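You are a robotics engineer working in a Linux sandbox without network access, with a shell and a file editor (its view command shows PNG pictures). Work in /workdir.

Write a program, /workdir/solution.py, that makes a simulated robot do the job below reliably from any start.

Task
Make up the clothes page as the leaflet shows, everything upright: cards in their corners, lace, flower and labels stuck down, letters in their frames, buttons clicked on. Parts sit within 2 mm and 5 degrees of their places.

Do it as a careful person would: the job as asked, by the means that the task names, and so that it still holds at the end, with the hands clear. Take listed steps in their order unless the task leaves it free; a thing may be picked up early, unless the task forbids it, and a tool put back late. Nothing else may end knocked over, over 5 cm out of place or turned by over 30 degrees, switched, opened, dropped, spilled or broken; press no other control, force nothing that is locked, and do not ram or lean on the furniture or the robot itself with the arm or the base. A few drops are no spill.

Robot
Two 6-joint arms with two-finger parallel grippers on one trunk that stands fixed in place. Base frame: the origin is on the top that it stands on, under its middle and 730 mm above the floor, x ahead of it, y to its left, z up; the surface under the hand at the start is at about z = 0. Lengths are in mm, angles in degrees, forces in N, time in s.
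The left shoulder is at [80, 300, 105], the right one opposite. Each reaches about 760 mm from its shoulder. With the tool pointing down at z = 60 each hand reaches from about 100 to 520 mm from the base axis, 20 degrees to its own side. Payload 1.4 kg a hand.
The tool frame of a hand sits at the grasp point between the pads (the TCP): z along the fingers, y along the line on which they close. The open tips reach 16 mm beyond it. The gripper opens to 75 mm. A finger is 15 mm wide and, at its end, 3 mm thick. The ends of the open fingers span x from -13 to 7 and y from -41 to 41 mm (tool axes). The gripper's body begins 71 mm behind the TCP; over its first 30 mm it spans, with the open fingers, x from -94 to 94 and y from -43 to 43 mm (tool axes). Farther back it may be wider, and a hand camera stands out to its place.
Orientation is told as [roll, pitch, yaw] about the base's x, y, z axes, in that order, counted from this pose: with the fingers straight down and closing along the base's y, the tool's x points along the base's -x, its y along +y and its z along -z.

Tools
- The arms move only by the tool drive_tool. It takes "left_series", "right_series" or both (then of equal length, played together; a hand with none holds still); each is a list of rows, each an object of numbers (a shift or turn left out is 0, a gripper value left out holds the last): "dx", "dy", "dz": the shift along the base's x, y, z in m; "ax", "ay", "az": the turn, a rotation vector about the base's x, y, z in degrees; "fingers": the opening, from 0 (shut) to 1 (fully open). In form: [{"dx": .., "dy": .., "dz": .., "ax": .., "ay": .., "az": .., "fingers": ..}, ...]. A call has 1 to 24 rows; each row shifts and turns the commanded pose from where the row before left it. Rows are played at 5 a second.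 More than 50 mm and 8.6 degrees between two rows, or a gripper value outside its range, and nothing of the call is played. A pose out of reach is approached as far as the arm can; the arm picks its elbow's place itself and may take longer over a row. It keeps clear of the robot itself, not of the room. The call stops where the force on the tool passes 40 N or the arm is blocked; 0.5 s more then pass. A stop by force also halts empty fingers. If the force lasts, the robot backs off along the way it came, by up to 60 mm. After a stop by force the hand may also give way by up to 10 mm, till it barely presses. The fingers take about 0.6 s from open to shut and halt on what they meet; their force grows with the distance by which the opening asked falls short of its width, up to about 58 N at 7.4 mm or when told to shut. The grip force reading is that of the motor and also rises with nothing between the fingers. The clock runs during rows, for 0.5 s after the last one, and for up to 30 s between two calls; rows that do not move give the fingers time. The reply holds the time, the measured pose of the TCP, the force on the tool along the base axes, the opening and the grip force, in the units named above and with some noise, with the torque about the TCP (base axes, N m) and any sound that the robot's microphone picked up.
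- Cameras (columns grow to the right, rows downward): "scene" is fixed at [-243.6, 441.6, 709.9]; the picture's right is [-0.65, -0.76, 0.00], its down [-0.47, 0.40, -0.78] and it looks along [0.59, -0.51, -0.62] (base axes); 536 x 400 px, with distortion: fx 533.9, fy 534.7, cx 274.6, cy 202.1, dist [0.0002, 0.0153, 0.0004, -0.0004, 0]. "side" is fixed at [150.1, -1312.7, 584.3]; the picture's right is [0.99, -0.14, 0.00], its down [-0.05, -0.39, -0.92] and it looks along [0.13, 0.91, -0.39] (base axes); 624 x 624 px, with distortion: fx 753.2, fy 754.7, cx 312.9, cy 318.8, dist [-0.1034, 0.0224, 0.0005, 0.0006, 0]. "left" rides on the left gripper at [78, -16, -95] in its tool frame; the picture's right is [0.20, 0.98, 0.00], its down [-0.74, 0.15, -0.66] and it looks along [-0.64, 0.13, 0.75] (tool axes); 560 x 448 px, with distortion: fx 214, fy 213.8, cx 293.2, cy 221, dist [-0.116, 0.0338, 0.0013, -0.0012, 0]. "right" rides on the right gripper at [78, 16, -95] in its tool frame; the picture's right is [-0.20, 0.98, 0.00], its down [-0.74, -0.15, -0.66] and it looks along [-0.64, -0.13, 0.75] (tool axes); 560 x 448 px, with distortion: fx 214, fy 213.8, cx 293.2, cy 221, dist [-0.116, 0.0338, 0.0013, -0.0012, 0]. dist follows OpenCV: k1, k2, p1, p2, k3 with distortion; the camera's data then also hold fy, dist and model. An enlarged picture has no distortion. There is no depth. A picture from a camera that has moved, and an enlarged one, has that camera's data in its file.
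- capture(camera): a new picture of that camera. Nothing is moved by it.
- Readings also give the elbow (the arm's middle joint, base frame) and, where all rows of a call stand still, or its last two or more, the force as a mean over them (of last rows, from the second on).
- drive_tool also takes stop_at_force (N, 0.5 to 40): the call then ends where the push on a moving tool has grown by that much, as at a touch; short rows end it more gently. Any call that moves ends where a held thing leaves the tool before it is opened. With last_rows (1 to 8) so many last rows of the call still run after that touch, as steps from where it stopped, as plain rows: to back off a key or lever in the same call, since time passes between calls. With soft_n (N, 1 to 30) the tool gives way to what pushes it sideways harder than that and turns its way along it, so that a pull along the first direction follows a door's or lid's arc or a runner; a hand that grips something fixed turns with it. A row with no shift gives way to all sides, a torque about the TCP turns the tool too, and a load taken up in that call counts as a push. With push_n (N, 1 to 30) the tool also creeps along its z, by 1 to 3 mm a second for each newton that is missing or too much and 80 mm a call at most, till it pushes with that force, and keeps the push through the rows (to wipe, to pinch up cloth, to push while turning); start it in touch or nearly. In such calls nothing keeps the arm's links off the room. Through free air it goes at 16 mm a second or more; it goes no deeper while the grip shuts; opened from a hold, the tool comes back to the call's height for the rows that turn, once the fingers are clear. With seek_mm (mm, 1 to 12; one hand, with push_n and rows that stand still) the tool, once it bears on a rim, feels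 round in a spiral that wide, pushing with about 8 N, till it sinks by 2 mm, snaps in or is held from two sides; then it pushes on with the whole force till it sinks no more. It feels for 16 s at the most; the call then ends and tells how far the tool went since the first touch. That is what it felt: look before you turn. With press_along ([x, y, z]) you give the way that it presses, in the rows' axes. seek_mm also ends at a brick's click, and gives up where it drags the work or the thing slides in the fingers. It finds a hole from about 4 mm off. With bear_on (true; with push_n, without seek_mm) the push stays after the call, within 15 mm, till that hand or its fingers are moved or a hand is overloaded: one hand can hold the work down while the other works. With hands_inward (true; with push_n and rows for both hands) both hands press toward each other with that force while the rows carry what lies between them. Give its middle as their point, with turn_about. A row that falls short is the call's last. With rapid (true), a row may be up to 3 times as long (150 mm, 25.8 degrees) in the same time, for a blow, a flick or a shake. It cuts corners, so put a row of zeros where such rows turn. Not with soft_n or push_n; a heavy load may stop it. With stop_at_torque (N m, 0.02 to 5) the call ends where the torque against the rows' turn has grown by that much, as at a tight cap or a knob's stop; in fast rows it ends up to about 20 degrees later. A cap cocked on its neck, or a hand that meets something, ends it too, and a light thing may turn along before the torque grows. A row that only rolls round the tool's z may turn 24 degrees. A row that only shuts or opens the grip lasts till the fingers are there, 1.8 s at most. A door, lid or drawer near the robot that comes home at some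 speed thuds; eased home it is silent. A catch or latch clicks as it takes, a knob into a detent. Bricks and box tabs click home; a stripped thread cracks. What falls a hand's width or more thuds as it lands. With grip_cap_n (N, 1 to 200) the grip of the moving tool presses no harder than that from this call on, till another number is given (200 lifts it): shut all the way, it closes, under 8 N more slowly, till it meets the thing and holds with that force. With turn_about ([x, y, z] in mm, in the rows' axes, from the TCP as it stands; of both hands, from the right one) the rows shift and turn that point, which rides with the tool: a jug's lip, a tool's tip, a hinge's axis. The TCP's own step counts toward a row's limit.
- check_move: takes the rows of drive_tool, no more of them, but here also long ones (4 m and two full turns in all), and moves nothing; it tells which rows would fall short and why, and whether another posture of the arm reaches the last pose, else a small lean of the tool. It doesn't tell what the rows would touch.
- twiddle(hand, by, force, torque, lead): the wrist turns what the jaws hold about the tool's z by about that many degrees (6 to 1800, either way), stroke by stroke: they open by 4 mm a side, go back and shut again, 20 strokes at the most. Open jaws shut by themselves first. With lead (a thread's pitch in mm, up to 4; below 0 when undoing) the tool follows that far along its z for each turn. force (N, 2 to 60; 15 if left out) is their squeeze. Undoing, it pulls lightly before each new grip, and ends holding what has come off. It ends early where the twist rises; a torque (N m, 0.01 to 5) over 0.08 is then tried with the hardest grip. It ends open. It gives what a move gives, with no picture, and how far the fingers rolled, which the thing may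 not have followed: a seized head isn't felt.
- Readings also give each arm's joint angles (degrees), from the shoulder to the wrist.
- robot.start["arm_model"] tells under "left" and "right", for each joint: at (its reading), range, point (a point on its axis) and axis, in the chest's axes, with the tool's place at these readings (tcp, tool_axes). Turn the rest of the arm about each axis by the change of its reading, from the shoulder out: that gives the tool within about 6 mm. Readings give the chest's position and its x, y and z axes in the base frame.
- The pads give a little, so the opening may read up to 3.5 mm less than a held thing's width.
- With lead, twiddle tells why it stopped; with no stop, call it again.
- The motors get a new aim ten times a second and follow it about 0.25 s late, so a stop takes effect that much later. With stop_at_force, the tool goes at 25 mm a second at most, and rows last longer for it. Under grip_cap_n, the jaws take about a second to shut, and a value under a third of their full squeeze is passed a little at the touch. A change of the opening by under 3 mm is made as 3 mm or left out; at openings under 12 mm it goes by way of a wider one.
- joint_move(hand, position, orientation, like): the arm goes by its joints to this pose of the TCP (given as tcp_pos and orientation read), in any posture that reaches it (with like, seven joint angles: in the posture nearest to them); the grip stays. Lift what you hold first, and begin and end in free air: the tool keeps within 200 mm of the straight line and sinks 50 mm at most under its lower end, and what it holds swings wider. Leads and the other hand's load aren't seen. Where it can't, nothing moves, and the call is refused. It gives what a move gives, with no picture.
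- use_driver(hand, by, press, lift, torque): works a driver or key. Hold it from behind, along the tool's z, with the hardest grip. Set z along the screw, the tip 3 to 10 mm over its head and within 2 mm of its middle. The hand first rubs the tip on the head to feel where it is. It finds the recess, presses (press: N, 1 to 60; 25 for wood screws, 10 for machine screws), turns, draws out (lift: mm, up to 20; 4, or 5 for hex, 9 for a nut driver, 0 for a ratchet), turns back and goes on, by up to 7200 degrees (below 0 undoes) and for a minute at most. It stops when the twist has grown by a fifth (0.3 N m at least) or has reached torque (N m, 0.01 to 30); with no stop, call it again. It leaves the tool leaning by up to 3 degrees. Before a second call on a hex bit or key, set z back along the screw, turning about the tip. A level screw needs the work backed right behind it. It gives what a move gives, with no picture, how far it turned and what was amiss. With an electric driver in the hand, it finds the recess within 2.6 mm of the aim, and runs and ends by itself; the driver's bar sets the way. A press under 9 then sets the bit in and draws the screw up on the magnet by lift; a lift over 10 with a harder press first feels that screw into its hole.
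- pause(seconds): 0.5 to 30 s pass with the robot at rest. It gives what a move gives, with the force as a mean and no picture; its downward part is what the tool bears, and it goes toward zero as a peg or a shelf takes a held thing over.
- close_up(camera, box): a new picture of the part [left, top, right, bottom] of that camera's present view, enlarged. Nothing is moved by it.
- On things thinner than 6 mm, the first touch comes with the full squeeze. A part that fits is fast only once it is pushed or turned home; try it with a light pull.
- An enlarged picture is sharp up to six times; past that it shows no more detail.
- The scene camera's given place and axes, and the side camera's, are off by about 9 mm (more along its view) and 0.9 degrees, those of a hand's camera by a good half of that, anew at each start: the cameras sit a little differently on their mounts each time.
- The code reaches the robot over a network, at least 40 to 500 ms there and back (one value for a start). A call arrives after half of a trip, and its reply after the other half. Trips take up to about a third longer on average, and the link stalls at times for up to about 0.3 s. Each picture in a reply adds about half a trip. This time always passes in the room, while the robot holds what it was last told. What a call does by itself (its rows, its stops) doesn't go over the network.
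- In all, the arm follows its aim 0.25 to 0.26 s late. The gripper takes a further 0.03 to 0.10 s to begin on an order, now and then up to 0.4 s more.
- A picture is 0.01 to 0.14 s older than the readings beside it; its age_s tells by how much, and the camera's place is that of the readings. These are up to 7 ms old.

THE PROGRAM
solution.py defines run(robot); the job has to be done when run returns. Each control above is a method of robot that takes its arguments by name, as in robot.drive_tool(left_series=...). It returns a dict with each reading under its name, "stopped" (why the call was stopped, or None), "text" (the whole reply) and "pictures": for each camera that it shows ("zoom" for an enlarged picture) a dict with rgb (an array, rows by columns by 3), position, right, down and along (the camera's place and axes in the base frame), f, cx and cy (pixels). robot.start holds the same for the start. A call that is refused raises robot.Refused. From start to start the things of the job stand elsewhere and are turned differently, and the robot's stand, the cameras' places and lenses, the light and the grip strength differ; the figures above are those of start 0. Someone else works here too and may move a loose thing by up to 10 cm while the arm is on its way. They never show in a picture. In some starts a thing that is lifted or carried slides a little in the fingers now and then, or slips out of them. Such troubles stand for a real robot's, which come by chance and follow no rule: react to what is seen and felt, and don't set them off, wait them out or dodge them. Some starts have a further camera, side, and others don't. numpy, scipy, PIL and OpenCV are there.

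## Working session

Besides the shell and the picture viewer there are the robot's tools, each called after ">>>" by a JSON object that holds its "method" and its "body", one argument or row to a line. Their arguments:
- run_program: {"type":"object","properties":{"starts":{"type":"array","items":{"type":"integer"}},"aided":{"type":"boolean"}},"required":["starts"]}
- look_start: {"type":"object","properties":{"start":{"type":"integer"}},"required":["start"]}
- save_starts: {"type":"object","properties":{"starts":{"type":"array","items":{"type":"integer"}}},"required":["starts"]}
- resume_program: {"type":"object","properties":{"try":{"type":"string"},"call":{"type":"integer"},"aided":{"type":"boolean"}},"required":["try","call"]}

Start 0 reads:
t: 0.0
left_tcp_pos: [396.8, 295.7, 115.0]
left_orientation: [-0.4, 0.4, 0.0]
left_force: [0.0, 0.0, 0.6]
left_moment: [-0.03, 0.02, 0.02]
left_gripper_width: 74.9
left_gripper_force: 0.2
left_joint angles: [0.5, 24.8, 0.0, 76.6, 79.0, 89.6, 0.5]
left_elbow: [191.0, 299.2, 345.0]
right_tcp_pos: [397.2, -295.2, 123.3]
right_orientation: [0.4, 0.9, 0.0]
right_force: [0.6, -0.6, -0.9]
right_moment: [-0.01, -0.03, -0.02]
right_gripper_width: 74.9
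right_gripper_force: 0.0
right_joint angles: [0.5, 25.5, 0.0, 73.8, 81.6, 89.6, 0.6]
right_elbow: [193.9, -298.9, 343.0]
chest position: [-0.1, 0.1, 104.9]
chest axes: [[1.0, 0.0, 0.0], [0.0, 1.0, 0.0], [0.0, 0.0, 1.0]]
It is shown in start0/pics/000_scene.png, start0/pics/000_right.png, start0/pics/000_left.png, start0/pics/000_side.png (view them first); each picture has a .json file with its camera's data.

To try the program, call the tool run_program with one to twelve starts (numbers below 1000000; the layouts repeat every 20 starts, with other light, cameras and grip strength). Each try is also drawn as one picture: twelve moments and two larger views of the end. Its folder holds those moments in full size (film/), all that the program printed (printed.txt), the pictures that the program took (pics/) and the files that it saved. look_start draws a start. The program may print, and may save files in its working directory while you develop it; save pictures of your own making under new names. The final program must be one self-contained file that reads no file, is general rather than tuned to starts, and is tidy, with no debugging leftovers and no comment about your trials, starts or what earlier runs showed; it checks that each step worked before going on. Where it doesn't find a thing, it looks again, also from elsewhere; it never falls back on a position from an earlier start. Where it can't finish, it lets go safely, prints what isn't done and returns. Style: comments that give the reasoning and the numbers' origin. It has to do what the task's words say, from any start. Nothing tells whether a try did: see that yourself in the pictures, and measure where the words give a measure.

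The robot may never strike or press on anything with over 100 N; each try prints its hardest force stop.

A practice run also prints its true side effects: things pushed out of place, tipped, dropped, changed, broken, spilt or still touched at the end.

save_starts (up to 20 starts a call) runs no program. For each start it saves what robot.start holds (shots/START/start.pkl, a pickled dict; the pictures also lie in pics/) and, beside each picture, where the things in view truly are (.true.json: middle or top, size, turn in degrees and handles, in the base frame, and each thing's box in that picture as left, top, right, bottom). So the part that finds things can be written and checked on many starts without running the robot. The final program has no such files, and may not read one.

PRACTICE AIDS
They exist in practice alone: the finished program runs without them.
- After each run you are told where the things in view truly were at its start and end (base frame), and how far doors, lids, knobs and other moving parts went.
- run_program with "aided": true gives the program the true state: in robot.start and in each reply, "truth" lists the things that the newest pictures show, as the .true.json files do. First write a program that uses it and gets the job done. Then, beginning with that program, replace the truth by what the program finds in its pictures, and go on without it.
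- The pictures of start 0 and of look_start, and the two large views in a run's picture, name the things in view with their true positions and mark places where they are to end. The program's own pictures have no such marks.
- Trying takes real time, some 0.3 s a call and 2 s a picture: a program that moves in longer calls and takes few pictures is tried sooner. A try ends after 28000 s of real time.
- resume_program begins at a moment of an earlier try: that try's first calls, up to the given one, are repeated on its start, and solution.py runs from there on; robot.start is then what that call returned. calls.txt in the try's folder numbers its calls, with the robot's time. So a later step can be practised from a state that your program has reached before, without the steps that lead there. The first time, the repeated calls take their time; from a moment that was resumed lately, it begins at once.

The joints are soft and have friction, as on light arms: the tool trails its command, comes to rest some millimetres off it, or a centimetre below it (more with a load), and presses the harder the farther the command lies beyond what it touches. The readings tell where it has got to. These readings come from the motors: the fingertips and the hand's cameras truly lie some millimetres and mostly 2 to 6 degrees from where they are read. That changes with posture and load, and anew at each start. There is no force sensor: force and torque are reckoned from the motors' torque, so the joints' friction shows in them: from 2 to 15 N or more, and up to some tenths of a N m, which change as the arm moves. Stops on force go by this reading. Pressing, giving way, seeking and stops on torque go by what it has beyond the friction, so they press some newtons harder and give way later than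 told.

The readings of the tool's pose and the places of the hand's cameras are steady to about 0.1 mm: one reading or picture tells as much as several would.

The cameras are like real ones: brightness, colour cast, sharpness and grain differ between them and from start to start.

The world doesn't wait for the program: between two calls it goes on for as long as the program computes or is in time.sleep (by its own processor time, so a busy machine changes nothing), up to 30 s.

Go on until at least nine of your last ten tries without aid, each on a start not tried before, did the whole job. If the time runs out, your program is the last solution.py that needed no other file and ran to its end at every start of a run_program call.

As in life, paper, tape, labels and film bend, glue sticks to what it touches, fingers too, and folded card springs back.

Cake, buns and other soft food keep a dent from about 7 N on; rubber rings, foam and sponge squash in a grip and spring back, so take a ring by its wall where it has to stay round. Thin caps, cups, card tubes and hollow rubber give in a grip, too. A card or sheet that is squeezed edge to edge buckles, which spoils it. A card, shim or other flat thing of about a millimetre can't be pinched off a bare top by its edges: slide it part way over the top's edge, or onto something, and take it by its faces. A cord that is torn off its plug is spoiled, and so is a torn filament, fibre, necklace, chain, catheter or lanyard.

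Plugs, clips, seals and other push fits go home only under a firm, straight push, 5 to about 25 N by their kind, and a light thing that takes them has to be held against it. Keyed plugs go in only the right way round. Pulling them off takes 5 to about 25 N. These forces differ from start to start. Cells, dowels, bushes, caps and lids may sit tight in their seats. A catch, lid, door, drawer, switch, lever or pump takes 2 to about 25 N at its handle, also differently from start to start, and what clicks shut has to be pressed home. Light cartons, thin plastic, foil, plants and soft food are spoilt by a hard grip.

```bash
cd /workdir; ls -laR . | head -100; nproc; free -g; python3 -c "import cv2, numpy, scipy; print(cv2.__version__, numpy.__version__, scipy.__version__)"; python3 --version
```

```text
.:
total 16
drwxr-xr-x  4 agent agent 4096 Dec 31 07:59 .
drwxr-xr-x 22 root  root  4096 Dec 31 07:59 ..
drwxr-xr-x  2 agent agent 4096 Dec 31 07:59 pics
drwxr-xr-x  3 agent agent 4096 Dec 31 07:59 start0

./pics:
total 8
drwxr-xr-x 2 agent agent 4096 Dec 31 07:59 .
drwxr-xr-x 4 agent agent 4096 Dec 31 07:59 ..

./start0:
total 12
drwxr-xr-x 3 agent agent 4096 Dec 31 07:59 .
drwxr-xr-x 4 agent agent 4096 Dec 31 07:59 ..
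drwxr-xr-x 2 agent agent 4096 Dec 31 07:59 pics

./start0/pics:
total 1592
drwxr-xr-x 2 agent agent   4096 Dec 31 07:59 .
drwxr-xr-x 3 agent agent   4096 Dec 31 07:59 ..
-rw-r--r-- 1 agent agent    274 Jan  1  1970 000_left.json
-rw-r--r-- 1 agent agent 335289 Jan  1  1970 000_left.png
-rw-r--r-- 1 agent agent    271 Jan  1  1970 000_right.json
-rw-r--r-- 1 agent agent 376867 Jan  1  1970 000_right.png
-rw-r--r-- 1 agent agent    275 Jan  1  1970 000_scene.json
-rw-r--r-- 1 agent agent 332596 Jan  1  1970 000_scene.png
-rw-r--r-- 1 agent agent    275 Jan  1  1970 000_side.json
-rw-r--r-- 1 agent agent 552653 Jan  1  1970 000_side.png
2
               total        used        free      shared  buff/cache   available
Mem:               3           0           3           0           0           3
Swap:              0           0           0
4.12.0 2.3.5 1.16.1
Python 3.13.15
```

View /workdir/start0/pics/000_scene.png

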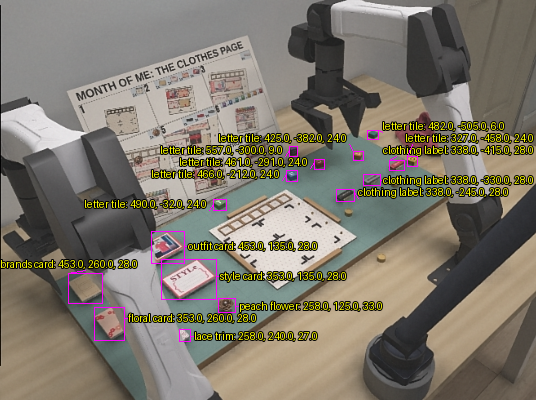

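View /workdir/start0/pics/000_right.png

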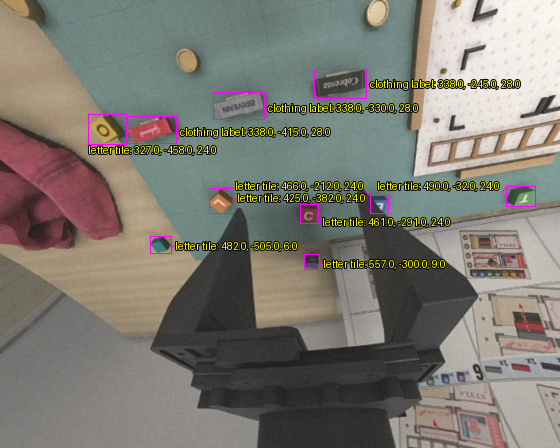

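View /workdir/start0/pics/000_left.png

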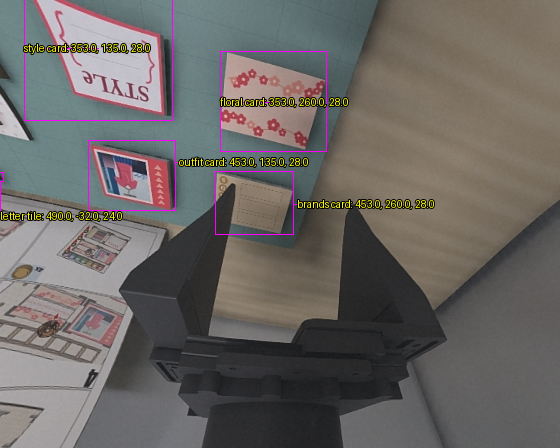

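View /workdir/start0/pics/000_side.png

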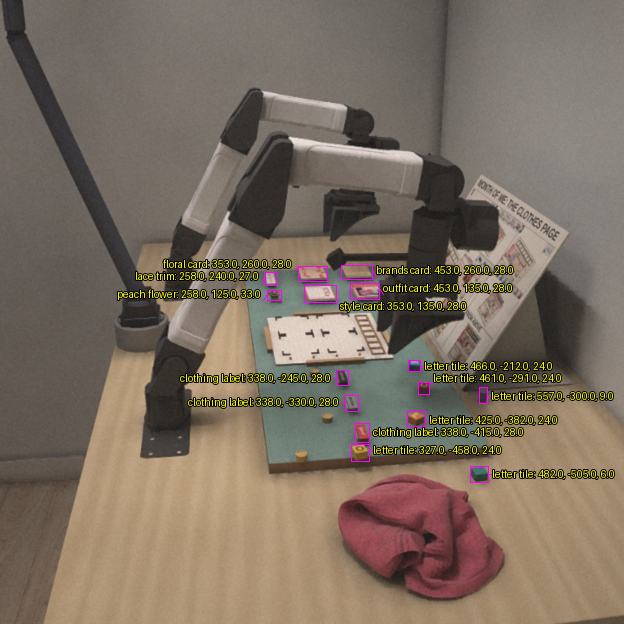

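>>> {"method": "save_starts", "body": {
  "starts": [0,1,2,3,4,5,6,7,8,9,10,11,12,13,14,15,16,17,18,19]
}}

```text
shots/0: start.pkl, pics/000_scene.true.json, pics/000_right.true.json, pics/000_left.true.json, pics/000_side.true.json
shots/1: start.pkl, pics/000_scene.true.json, pics/000_right.true.json, pics/000_left.true.json, pics/000_side.true.json
shots/2: start.pkl, pics/000_scene.true.json, pics/000_right.true.json, pics/000_left.true.json, pics/000_side.true.json
shots/3: start.pkl, pics/000_scene.true.json, pics/000_right.true.json, pics/000_left.true.json, pics/000_side.true.json
shots/4: start.pkl, pics/000_scene.true.json, pics/000_right.true.json, pics/000_left.true.json, pics/000_side.true.json
shots/5: start.pkl, pics/000_scene.true.json, pics/000_right.true.json, pics/000_left.true.json, pics/000_side.true.json
shots/6: start.pkl, pics/000_scene.true.json, pics/000_right.true.json, pics/000_left.true.json, pics/000_side.true.json
shots/7: start.pkl, pics/000_scene.true.json, pics/000_right.true.json, pics/000_left.true.json, pics/000_side.true.json
shots/8: start.pkl, pics/000_scene.true.json, pics/000_right.true.json, pics/000_left.true.json, pics/000_side.true.json
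shots/9: start.pkl, pics/000_scene.true.json, pics/000_right.true.json, pics/000_left.true.json, pics/000_side.true.json
shots/10: start.pkl, pics/000_scene.true.json, pics/000_right.true.json, pics/000_left.true.json, pics/000_side.true.json
shots/11: start.pkl, pics/000_scene.true.json, pics/000_right.true.json, pics/000_left.true.json, pics/000_side.true.json
shots/12: start.pkl, pics/000_scene.true.json, pics/000_right.true.json, pics/000_left.true.json, pics/000_side.true.json
shots/13: start.pkl, pics/000_scene.true.json, pics/000_right.true.json, pics/000_left.true.json, pics/000_side.true.json
shots/14: start.pkl, pics/000_scene.true.json, pics/000_right.true.json, pics/000_left.true.json, pics/000_side.true.json
shots/15: start.pkl, pics/000_scene.true.json, pics/000_right.true.json, pics/000_left.true.json, pics/000_side.true.json
shots/16: start.pkl, pics/000_scene.true.json, pics/000_right.true.json, pics/000_left.true.json, pics/000_side.true.json
shots/17: start.pkl, pics/000_scene.true.json, pics/000_right.true.json, pics/000_left.true.json, pics/000_side.true.json
shots/18: start.pkl, pics/000_scene.true.json, pics/000_right.true.json, pics/000_left.true.json, pics/000_side.true.json
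shots/19: start.pkl, pics/000_scene.true.json, pics/000_right.true.json, pics/000_left.true.json, pics/000_side.true.json
```

```bash
cd /workdir; cat start0/pics/*.json; ls -R shots | head -40
```

```text
{"position": [319.9, 280.9, 211.1], "right": [-0.2032, 0.9792, -0.0053], "down": [0.7428, 0.1576, 0.6507], "along": [0.6379, 0.1283, -0.7594], "f": 214.0, "cx": 293.2, "cy": 221.0, "fy": 213.8, "dist": [-0.116, 0.0338, 0.0013, -0.0012, 0], "model": "radial", "age_s": 0.017}{"position": [321.7, -280.2, 219.4], "right": [0.2038, 0.979, 0.004], "down": [0.7484, -0.1585, 0.644], "along": [0.6311, -0.1282, -0.765], "f": 214.0, "cx": 293.2, "cy": 221.0, "fy": 213.8, "dist": [-0.116, 0.0338, 0.0013, -0.0012, 0], "model": "radial", "age_s": 0.025}{"position": [-243.6, 441.6, 709.9], "right": [-0.6521, -0.7581, 0.0], "down": [-0.4704, 0.4046, -0.7843], "along": [0.5946, -0.5114, -0.6204], "f": 533.9, "cx": 274.6, "cy": 202.1, "fy": 534.7, "dist": [0.0002, 0.0153, 0.0004, -0.0004, 0], "model": "radial", "age_s": 0.075}{"position": [150.1, -1312.7, 584.3], "right": [0.9907, -0.1359, 0.0], "down": [-0.0529, -0.3858, -0.9211], "along": [0.1251, 0.9125, -0.3894], "f": 753.2, "cx": 312.9, "cy": 318.8, "fy": 754.7, "dist": [-0.1034, 0.0224, 0.0005, 0.0006, 0], "model": "radial", "age_s": 0.067}shots:
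0
1
10
11
12
13
14
15
16
17
18
19
2
3
4
5
6
7
8
9

shots/0:
pics
start.pkl

shots/0/pics:
000_left.json
000_left.png
000_left.true.json
000_right.json
000_right.png
000_right.true.json
000_scene.json
000_scene.png
000_scene.true.json
000_side.json
000_side.png
000_side.true.json
```

```bash
cd /workdir; for f in shots/0/pics/*.true.json; do echo $f; cat $f; echo; done; python3 -c "
import pickle
d=pickle.load(open('shots/0/start.pkl','rb'))
for k,v in d.items():
    if k=='pictures':
        for c,p in v.items(): print(c,{a:(b if a!='rgb' else b.shape) for a,b in p.items()})
    else: print(k,v)
"
```

```text
shots/0/pics/000_left.true.json
{"time_s": 0.0, "things": [{"name": "outfit card", "centre": [453.0, 135.0, 28.0], "size": [76.0, 57.0, 5.0], "yaw": -90.0, "tilt": 0, "foot_top_z": [25.0, 30.0], "box": [88, 140, 175, 210]}, {"name": "floral card", "centre": [353.0, 260.0, 28.0], "size": [76.0, 57.0, 5.0], "yaw": -90.0, "tilt": 0, "foot_top_z": [25.0, 30.0], "box": [220, 51, 326, 151]}, {"name": "style card", "centre": [353.0, 135.0, 28.0], "size": [76.0, 57.0, 5.0], "yaw": -90.0, "tilt": 0, "foot_top_z": [25.0, 30.0], "box": [24, -18, 172, 120]}, {"name": "brands card", "centre": [453.0, 260.0, 28.0], "size": [76.0, 57.0, 5.0], "yaw": -90.0, "tilt": 0, "foot_top_z": [25.0, 30.0], "box": [215, 171, 293, 234]}, {"name": "lace trim", "centre": [258.0, 240.0, 27.0], "size": [74.0, 20.0, 4.0], "yaw": -90.0, "tilt": 0, "foot_top_z": [25.0, 29.0]}, {"name": "peach flower", "centre": [258.0, 125.0, 33.0], "size": [27.0, 27.0, 16.0], "yaw": -90.0, "tilt": 0, "foot_top_z": [25.0, 42.0]}, {"name": "clothing label", "centre": [338.0, -330.0, 28.0], "size": [40.0, 13.0, 6.0], "yaw": -90.0, "tilt": 0, "foot_top_z": [25.0, 31.0]}, {"name": "clothing label", "centre": [338.0, -415.0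, 28.0], "size": [40.0, 13.0, 6.0], "yaw": -90.0, "tilt": 0, "foot_top_z": [25.0, 31.0]}, {"name": "clothing label", "centre": [338.0, -245.0, 28.0], "size": [40.0, 13.0, 6.0], "yaw": -90.0, "tilt": 0, "foot_top_z": [25.0, 31.0]}, {"name": "letter tile", "centre": [461.0, -291.0, 24.0], "size": [18.0, 18.0, 12.0], "yaw": 74.0, "tilt": 0, "foot_top_z": [18.0, 30.0]}, {"name": "letter tile", "centre": [425.0, -382.0, 24.0], "size": [18.0, 18.0, 12.0], "yaw": -59.0, "tilt": 0, "foot_top_z": [18.0, 30.0]}, {"name": "letter tile", "centre": [327.0, -458.0, 24.0], "size": [18.0, 18.0, 12.0], "yaw": 11.0, "tilt": 0, "foot_top_z": [18.0, 30.0]}, {"name": "letter tile", "centre": [490.0, -32.0, 24.0], "size": [18.0, 18.0, 12.0], "yaw": -87.0, "tilt": 0, "foot_top_z": [18.0, 30.0], "box": [-3, 172, 3, 181]}, {"name": "letter tile", "centre": [482.0, -505.0, 6.0], "size": [18.0, 18.0, 12.0], "yaw": -175.0, "tilt": 180, "foot_top_z": [0.0, 12.0]}, {"name": "letter tile", "centre": [466.0, -212.0, 24.0], "size": [18.0, 18.0, 12.0], "yaw": -100.0, "tilt": 0, "foot_top_z": [18.0, 30.0]}, {"name": "letter tile", "centre": [557.0, -300.0, 9.0], "size": [18.0, 18.0, 12.0], "yaw": 71.0, "tilt": 90, "foot_top_z": [0.0, 18.0]}]}
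shots/0/pics/000_right.true.json
{"time_s": 0.0, "things": [{"name": "outfit card", "centre": [453.0, 135.0, 28.0], "size": [76.0, 57.0, 5.0], "yaw": -90.0, "tilt": 0, "foot_top_z": [25.0, 30.0]}, {"name": "floral card", "centre": [353.0, 260.0, 28.0], "size": [76.0, 57.0, 5.0], "yaw": -90.0, "tilt": 0, "foot_top_z": [25.0, 30.0]}, {"name": "style card", "centre": [353.0, 135.0, 28.0], "size": [76.0, 57.0, 5.0], "yaw": -90.0, "tilt": 0, "foot_top_z": [25.0, 30.0]}, {"name": "brands card", "centre": [453.0, 260.0, 28.0], "size": [76.0, 57.0, 5.0], "yaw": -90.0, "tilt": 0, "foot_top_z": [25.0, 30.0]}, {"name": "lace trim", "centre": [258.0, 240.0, 27.0], "size": [74.0, 20.0, 4.0], "yaw": -90.0, "tilt": 0, "foot_top_z": [25.0, 29.0]}, {"name": "peach flower", "centre": [258.0, 125.0, 33.0], "size": [27.0, 27.0, 16.0], "yaw": -90.0, "tilt": 0, "foot_top_z": [25.0, 42.0]}, {"name": "clothing label", "centre": [338.0, -330.0, 28.0], "size": [40.0, 13.0, 6.0], "yaw": -90.0, "tilt": 0, "foot_top_z": [25.0, 31.0], "box": [213, 92, 264, 119]}, {"name": "clothing label", "centre": [338.0, -415.0, 28.0], "size": [40.0, 13.0, 6.0], "yaw": -90.0, "tilt": 0, "foot_top_z": [25.0, 31.0], "box": [127, 116, 176, 143]}, {"name": "clothing label", "centre": [338.0, -245.0, 28.0], "size": [40.0, 13.0, 6.0], "yaw": -90.0, "tilt": 0, "foot_top_z": [25.0, 31.0], "box": [314, 69, 366, 98]}, {"name": "letter tile", "centre": [461.0, -291.0, 24.0], "size": [18.0, 18.0, 12.0], "yaw": 74.0, "tilt": 0, "foot_top_z": [18.0, 30.0], "box": [300, 204, 318, 223]}, {"name": "letter tile", "centre": [425.0, -382.0, 24.0], "size": [18.0, 18.0, 12.0], "yaw": -59.0, "tilt": 0, "foot_top_z": [18.0, 30.0], "box": [209, 188, 233, 213]}, {"name": "letter tile", "centre": [327.0, -458.0, 24.0], "size": [18.0, 18.0,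 12.0], "yaw": 11.0, "tilt": 0, "foot_top_z": [18.0, 30.0], "box": [88, 114, 126, 144]}, {"name": "letter tile", "centre": [490.0, -32.0, 24.0], "size": [18.0, 18.0, 12.0], "yaw": -87.0, "tilt": 0, "foot_top_z": [18.0, 30.0], "box": [506, 186, 535, 206]}, {"name": "letter tile", "centre": [482.0, -505.0, 6.0], "size": [18.0, 18.0, 12.0], "yaw": -175.0, "tilt": 180, "foot_top_z": [0.0, 12.0], "box": [150, 236, 171, 253]}, {"name": "letter tile", "centre": [466.0, -212.0, 24.0], "size": [18.0, 18.0, 12.0], "yaw": -100.0, "tilt": 0, "foot_top_z": [18.0, 30.0], "box": [370, 195, 388, 213]}, {"name": "letter tile", "centre": [557.0, -300.0, 9.0], "size": [18.0, 18.0, 12.0], "yaw": 71.0, "tilt": 90, "foot_top_z": [0.0, 18.0], "box": [304, 254, 319, 269]}]}
shots/0/pics/000_scene.true.json
{"time_s": 0.0, "things": [{"name": "outfit card", "centre": [453.0, 135.0, 28.0], "size": [76.0, 57.0, 5.0], "yaw": -90.0, "tilt": 0, "foot_top_z": [25.0, 30.0], "box": [151, 231, 184, 263]}, {"name": "floral card", "centre": [353.0, 260.0, 28.0], "size": [76.0, 57.0, 5.0], "yaw": -90.0, "tilt": 0, "foot_top_z": [25.0, 30.0], "box": [94, 307, 124, 340]}, {"name": "style card", "centre": [353.0, 135.0, 28.0], "size": [76.0, 57.0, 5.0], "yaw": -90.0, "tilt": 0, "foot_top_z": [25.0, 30.0], "box": [161, 259, 216, 299]}, {"name": "brands card", "centre": [453.0, 260.0, 28.0], "size": [76.0, 57.0, 5.0], "yaw": -90.0, "tilt": 0, "foot_top_z": [25.0, 30.0], "box": [68, 273, 102, 303]}, {"name": "lace trim", "centre": [258.0, 240.0, 27.0], "size": [74.0, 20.0, 4.0], "yaw": -90.0, "tilt": 0, "foot_top_z": [25.0, 29.0], "box": [179, 329, 190, 341]}, {"name": "peach flower", "centre": [258.0, 125.0, 33.0], "size": [27.0, 27.0, 16.0], "yaw": -90.0, "tilt": 0, "foot_top_z": [25.0, 42.0], "box": [218, 298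, 235, 312]}, {"name": "clothing label", "centre": [338.0, -330.0, 28.0], "size": [40.0, 13.0, 6.0], "yaw": -90.0, "tilt": 0, "foot_top_z": [25.0, 31.0], "box": [363, 174, 380, 185]}, {"name": "clothing label", "centre": [338.0, -415.0, 28.0], "size": [40.0, 13.0, 6.0], "yaw": -90.0, "tilt": 0, "foot_top_z": [25.0, 31.0], "box": [389, 160, 404, 170]}, {"name": "clothing label", "centre": [338.0, -245.0, 28.0], "size": [40.0, 13.0, 6.0], "yaw": -90.0, "tilt": 0, "foot_top_z": [25.0, 31.0], "box": [336, 189, 354, 201]}, {"name": "letter tile", "centre": [461.0, -291.0, 24.0], "size": [18.0, 18.0, 12.0], "yaw": 74.0, "tilt": 0, "foot_top_z": [18.0, 30.0], "box": [314, 159, 324, 169]}, {"name": "letter tile", "centre": [425.0, -382.0, 24.0], "size": [18.0, 18.0, 12.0], "yaw": -59.0, "tilt": 0, "foot_top_z": [18.0, 30.0], "box": [353, 151, 363, 160]}, {"name": "letter tile", "centre": [327.0, -458.0, 24.0], "size": [18.0, 18.0, 12.0], "yaw": 11.0, "tilt": 0, "foot_top_z": [18.0, 30.0], "box": [407, 156, 417, 166]}, {"name": "letter tile", "centre": [490.0, -32.0, 24.0], "size": [18.0, 18.0, 12.0], "yaw": -87.0, "tilt": 0, "foot_top_z": [18.0, 30.0], "box": [213, 199, 226, 210]}, {"name": "letter tile", "centre": [482.0, -505.0, 6.0], "size": [18.0, 18.0, 12.0], "yaw": -175.0, "tilt": 180, "foot_top_z": [0.0, 12.0], "box": [367, 130, 378, 139]}, {"name": "letter tile", "centre": [466.0, -212.0, 24.0], "size": [18.0, 18.0, 12.0], "yaw": -100.0, "tilt": 0, "foot_top_z": [18.0, 30.0], "box": [286, 170, 297, 181]}, {"name": "letter tile", "centre": [557.0, -300.0, 9.0], "size": [18.0, 18.0, 12.0], "yaw": 71.0, "tilt": 90, "foot_top_z": [0.0, 18.0], "box": [289, 146, 297, 156]}]}
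shots/0/pics/000_side.true.json
{"time_s": 0.0, "things": [{"name": "outfit card", "centre": [453.0, 135.0, 28.0], "size": [76.0, 57.0, 5.0], "yaw": -90.0, "tilt": 0, "foot_top_z": [25.0, 30.0], "box": [350, 283, 379, 299]}, {"name": "floral card", "centre": [353.0, 260.0, 28.0], "size": [76.0, 57.0, 5.0], "yaw": -90.0, "tilt": 0, "foot_top_z": [25.0, 30.0], "box": [298, 266, 327, 281]}, {"name": "style card", "centre": [353.0, 135.0, 28.0], "size": [76.0, 57.0, 5.0], "yaw": -90.0, "tilt": 0, "foot_top_z": [25.0, 30.0], "box": [304, 285, 336, 302]}, {"name": "brands card", "centre": [453.0, 260.0, 28.0], "size": [76.0, 57.0, 5.0], "yaw": -90.0, "tilt": 0, "foot_top_z": [25.0, 30.0], "box": [341, 265, 372, 279]}, {"name": "lace trim", "centre": [258.0, 240.0, 27.0], "size": [74.0, 20.0, 4.0], "yaw": -90.0, "tilt": 0, "foot_top_z": [25.0, 29.0], "box": [265, 272, 277, 285]}, {"name": "peach flower", "centre": [258.0, 125.0, 33.0], "size": [27.0, 27.0, 16.0], "yaw": -90.0, "tilt": 0, "foot_top_z": [25.0, 42.0], "box": [267, 290, 281, 300]}, {"name": "clothing label", "centre": [338.0, -330.0, 28.0], "size": [40.0, 13.0, 6.0], "yaw": -90.0, "tilt": 0, "foot_top_z": [25.0, 31.0], "box": [345, 395, 358, 411]}, {"name": "clothing label", "centre": [338.0, -415.0, 28.0], "size": [40.0, 13.0, 6.0], "yaw": -90.0, "tilt": 0, "foot_top_z": [25.0, 31.0], "box": [355, 423, 369, 442]}, {"name": "clothing label", "centre": [338.0, -245.0, 28.0], "size": [40.0, 13.0, 6.0], "yaw": -90.0, "tilt": 0, "foot_top_z": [25.0, 31.0], "box": [337, 370, 348, 385]}, {"name": "letter tile", "centre": [461.0, -291.0, 24.0], "size": [18.0, 18.0, 12.0], "yaw": 74.0, "tilt": 0, "foot_top_z": [18.0, 30.0], "box": [418, 382, 429, 394]}, {"name": "letter tile", "centre": [425.0, -382.0, 24.0], "size": [18.0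, 18.0, 12.0], "yaw": -59.0, "tilt": 0, "foot_top_z": [18.0, 30.0], "box": [407, 411, 425, 426]}, {"name": "letter tile", "centre": [327.0, -458.0, 24.0], "size": [18.0, 18.0, 12.0], "yaw": 11.0, "tilt": 0, "foot_top_z": [18.0, 30.0], "box": [351, 444, 369, 461]}, {"name": "letter tile", "centre": [490.0, -32.0, 24.0], "size": [18.0, 18.0, 12.0], "yaw": -87.0, "tilt": 0, "foot_top_z": [18.0, 30.0]}, {"name": "letter tile", "centre": [482.0, -505.0, 6.0], "size": [18.0, 18.0, 12.0], "yaw": -175.0, "tilt": 180, "foot_top_z": [0.0, 12.0], "box": [470, 466, 488, 482]}, {"name": "letter tile", "centre": [466.0, -212.0, 24.0], "size": [18.0, 18.0, 12.0], "yaw": -100.0, "tilt": 0, "foot_top_z": [18.0, 30.0], "box": [408, 360, 420, 371]}, {"name": "letter tile", "centre": [557.0, -300.0, 9.0], "size": [18.0, 18.0, 12.0], "yaw": 71.0, "tilt": 90, "foot_top_z": [0.0, 18.0], "box": [479, 387, 487, 403]}]}
stopped None
text t: 0.0
left_tcp_pos: [396.8, 295.7, 115.0]
left_orientation: [-0.4, 0.4, 0.0]
left_force: [0.0, 0.0, 0.6]
left_moment: [-0.03, 0.02, 0.02]
left_gripper_width: 74.9
left_gripper_force: 0.2
left_joint angles: [0.5, 24.8, 0.0, 76.6, 79.0, 89.6, 0.5]
left_elbow: [191.0, 299.2, 345.0]
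right_tcp_pos: [397.2, -295.2, 123.3]
right_orientation: [0.4, 0.9, 0.0]
right_force: [0.6, -0.6, -0.9]
right_moment: [-0.01, -0.03, -0.02]
right_gripper_width: 74.9
right_gripper_force: 0.0
right_joint angles: [0.5, 25.5, 0.0, 73.8, 81.6, 89.6, 0.6]
right_elbow: [193.9, -298.9, 343.0]
chest position: [-0.1, 0.1, 104.9]
chest axes: [[1.0, 0.0, 0.0], [0.0, 1.0, 0.0], [0.0, 0.0, 1.0]]
t 0.0
left_tcp_pos [396.8, 295.7, 115.0]
left_orientation [-0.4, 0.4, 0.0]
left_force [0.0, 0.0, 0.6]
left_moment [-0.03, 0.02, 0.02]
left_gripper_width 74.9
left_gripper_force 0.2
left_joint angles [0.5, 24.8, 0.0, 76.6, 79.0, 89.6, 0.5]
left_elbow [191.0, 299.2, 345.0]
right_tcp_pos [397.2, -295.2, 123.3]
right_orientation [0.4, 0.9, 0.0]
right_force [0.6, -0.6, -0.9]
right_moment [-0.01, -0.03, -0.02]
right_gripper_width 74.9
right_gripper_force 0.0
right_joint angles [0.5, 25.5, 0.0, 73.8, 81.6, 89.6, 0.6]
right_elbow [193.9, -298.9, 343.0]
chest position [-0.1, 0.1, 104.9]
chest axes [[1.0, 0.0, 0.0], [0.0, 1.0, 0.0], [0.0, 0.0, 1.0]]
scene {'position': array([-243.6,  441.6,  709.9]), 'right': array([-0.6521, -0.7581,  0.    ]), 'down': array([-0.4704,  0.4046, -0.7843]), 'along': array([ 0.5946, -0.5114, -0.6204]), 'f': 533.9, 'cx': 274.6, 'cy': 202.1, 'fy': 534.7, 'dist': array([ 0.0002,  0.0153,  0.0004, -0.0004,  0.    ]), 'model': 'radial', 'age_s': 0.075, 'rgb': (400, 536, 3)}
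right {'position': array([ 321.7, -280.2,  219.4]), 'right': array([0.2038, 0.979 , 0.004 ]), 'down': array([ 0.7484, -0.1585,  0.644 ]), 'along': array([ 0.6311, -0.1282, -0.765 ]), 'f': 214.0, 'cx': 293.2, 'cy': 221.0, 'fy': 213.8, 'dist': array([-0.116 ,  0.0338,  0.0013, -0.0012,  0.    ]), 'model': 'radial', 'age_s': 0.025, 'rgb': (448, 560, 3)}
left {'position': array([319.9, 280.9, 211.1]), 'right': array([-0.2032,  0.9792, -0.0053]), 'down': array([0.7428, 0.1576, 0.6507]), 'along': array([ 0.6379,  0.1283, -0.7594]), 'f': 214.0, 'cx': 293.2, 'cy': 221.0, 'fy': 213.8, 'dist': array([-0.116 ,  0.0338,  0.0013, -0.0012,  0.    ]), 'model': 'radial', 'age_s': 0.017, 'rgb': (448, 560, 3)}
side {'position': array([  150.1, -1312.7,   584.3]), 'right': array([ 0.9907, -0.1359,  0.    ]), 'down': array([-0.0529, -0.3858, -0.9211]), 'along': array([ 0.1251,  0.9125, -0.3894]), 'f': 753.2, 'cx': 312.9, 'cy': 318.8, 'fy': 754.7, 'dist': array([-0.1034,  0.0224,  0.0005,  0.0006,  0.    ]), 'model': 'radial', 'age_s': 0.067, 'rgb': (624, 624, 3)}
arm_model {'left': {'at': [0.47, 24.8, 0.0, 76.64, 79.0, 89.6, 0.5], 'range': [[-148.0, 173.0], [-88.0, 118.0], [0.0, 0.0], [2.0, 175.0], [-88.0, 88.0], [2.0, 178.0], [-118.0, 118.0]], 'point': [[60.0, 300.0, -40.9], [80.0, 299.8, 0.0], [80.0, 299.8, 0.0], [190.7, 298.9, 239.7], [442.7, 296.8, 249.9], [481.7, 296.5, 175.6], [441.9, 296.6, 140.6]], 'axis': [[0.0, 0.0, -1.0], [0.0082, 1.0, 0.0], [0.0, 0.0, 0.0], [0.0082, 1.0, 0.0], [0.0082, 1.0, 0.0], [0.9999, -0.0082, -0.0077], [0.0077, 0.0069, 0.9999]], 'slides': [False, False, False, False, False, False, False], 'tcp': [396.9, 295.7, 10.0], 'tool_axes': [[-1.0, -0.0006, 0.0077], [-0.0006, 1.0, -0.0069], [-0.0077, -0.0069, -0.9999]]}, 'right': {'at': [0.53, 25.52, 0.0, 73.8, 81.61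, 89.58, 0.56], 'range': [[-148.0, 173.0], [-88.0, 118.0], [0.0, 0.0], [2.0, 175.0], [-88.0, 88.0], [2.0, 178.0], [-118.0, 118.0]], 'point': [[60.0, -300.0, -40.9], [80.0, -299.8, 0.0], [80.0, -299.8, 0.0], [193.7, -298.7, 238.3], [445.2, -296.4, 257.8], [483.5, -296.1, 183.2], [443.4, -296.2, 148.5]], 'axis': [[0.0, 0.0, 1.0], [-0.0093, 1.0, 0.0], [0.0, 0.0, 0.0], [-0.0093, 1.0, 0.0], [-0.0093, 1.0, 0.0], [-0.9998, -0.0093, 0.0163], [-0.0164, 0.0071, -0.9998]], 'slides': [False, False, False, False, False, False, False], 'tcp': [397.3, -295.2, 18.3], 'tool_axes': [[-0.9999, 0.0005, 0.0164], [0.0007, 1.0, 0.0071], [-0.0164, 0.0071, -0.9998]]}}
```

```bash
cd /workdir; mkdir -p v; python3 -c "
import cv2, numpy as np
for part in range(2):
    ims=[cv2.resize(cv2.imread(f'shots/{i}/pics/000_scene.png'),(536,400)) for i in range(part*10,part*10+10)]
    ims+= [ims[0]*0]*2
    cv2.imwrite(f'v/scenes{part}.png',np.vstack([np.hstack(ims[r*3:r*3+3]) for r in range(4)]))
for i in range(20): print(i,[cv2.imread(f'shots/{i}/pics/000_{c}.png').shape for c in ['scene','left','right','side']])
"
```

```text
0 [(400, 536, 3), (448, 560, 3), (448, 560, 3), (624, 624, 3)]
1 [(400, 536, 3), (448, 560, 3), (448, 560, 3), (624, 624, 3)]
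2 [(400, 536, 3), (448, 560, 3), (448, 560, 3), (624, 624, 3)]
3 [(400, 536, 3), (448, 560, 3), (448, 560, 3), (624, 624, 3)]
4 [(400, 536, 3), (448, 560, 3), (448, 560, 3), (624, 624, 3)]
5 [(400, 536, 3), (448, 560, 3), (448, 560, 3), (624, 624, 3)]
6 [(400, 536, 3), (448, 560, 3), (448, 560, 3), (624, 624, 3)]
7 [(400, 536, 3), (448, 560, 3), (448, 560, 3), (624, 624, 3)]
8 [(400, 536, 3), (448, 560, 3), (448, 560, 3), (624, 624, 3)]
9 [(400, 536, 3), (448, 560, 3), (448, 560, 3), (624, 624, 3)]
10 [(400, 536, 3), (448, 560, 3), (448, 560, 3), (624, 624, 3)]
11 [(400, 536, 3), (448, 560, 3), (448, 560, 3), (624, 624, 3)]
12 [(400, 536, 3), (448, 560, 3), (448, 560, 3), (624, 624, 3)]
13 [(400, 536, 3), (448, 560, 3), (448, 560, 3), (624, 624, 3)]
14 [(400, 536, 3), (448, 560, 3), (448, 560, 3), (624, 624, 3)]
15 [(400, 536, 3), (448, 560, 3), (448, 560, 3), (624, 624, 3)]
16 [(400, 536, 3), (448, 560, 3), (448, 560, 3), (624, 624, 3)]
17 [(400, 536, 3), (448, 560, 3), (448, 560, 3), (624, 624, 3)]
18 [(400, 536, 3), (448, 560, 3), (448, 560, 3), (624, 624, 3)]
19 [(400, 536, 3), (448, 560, 3), (448, 560, 3), (624, 624, 3)]
```

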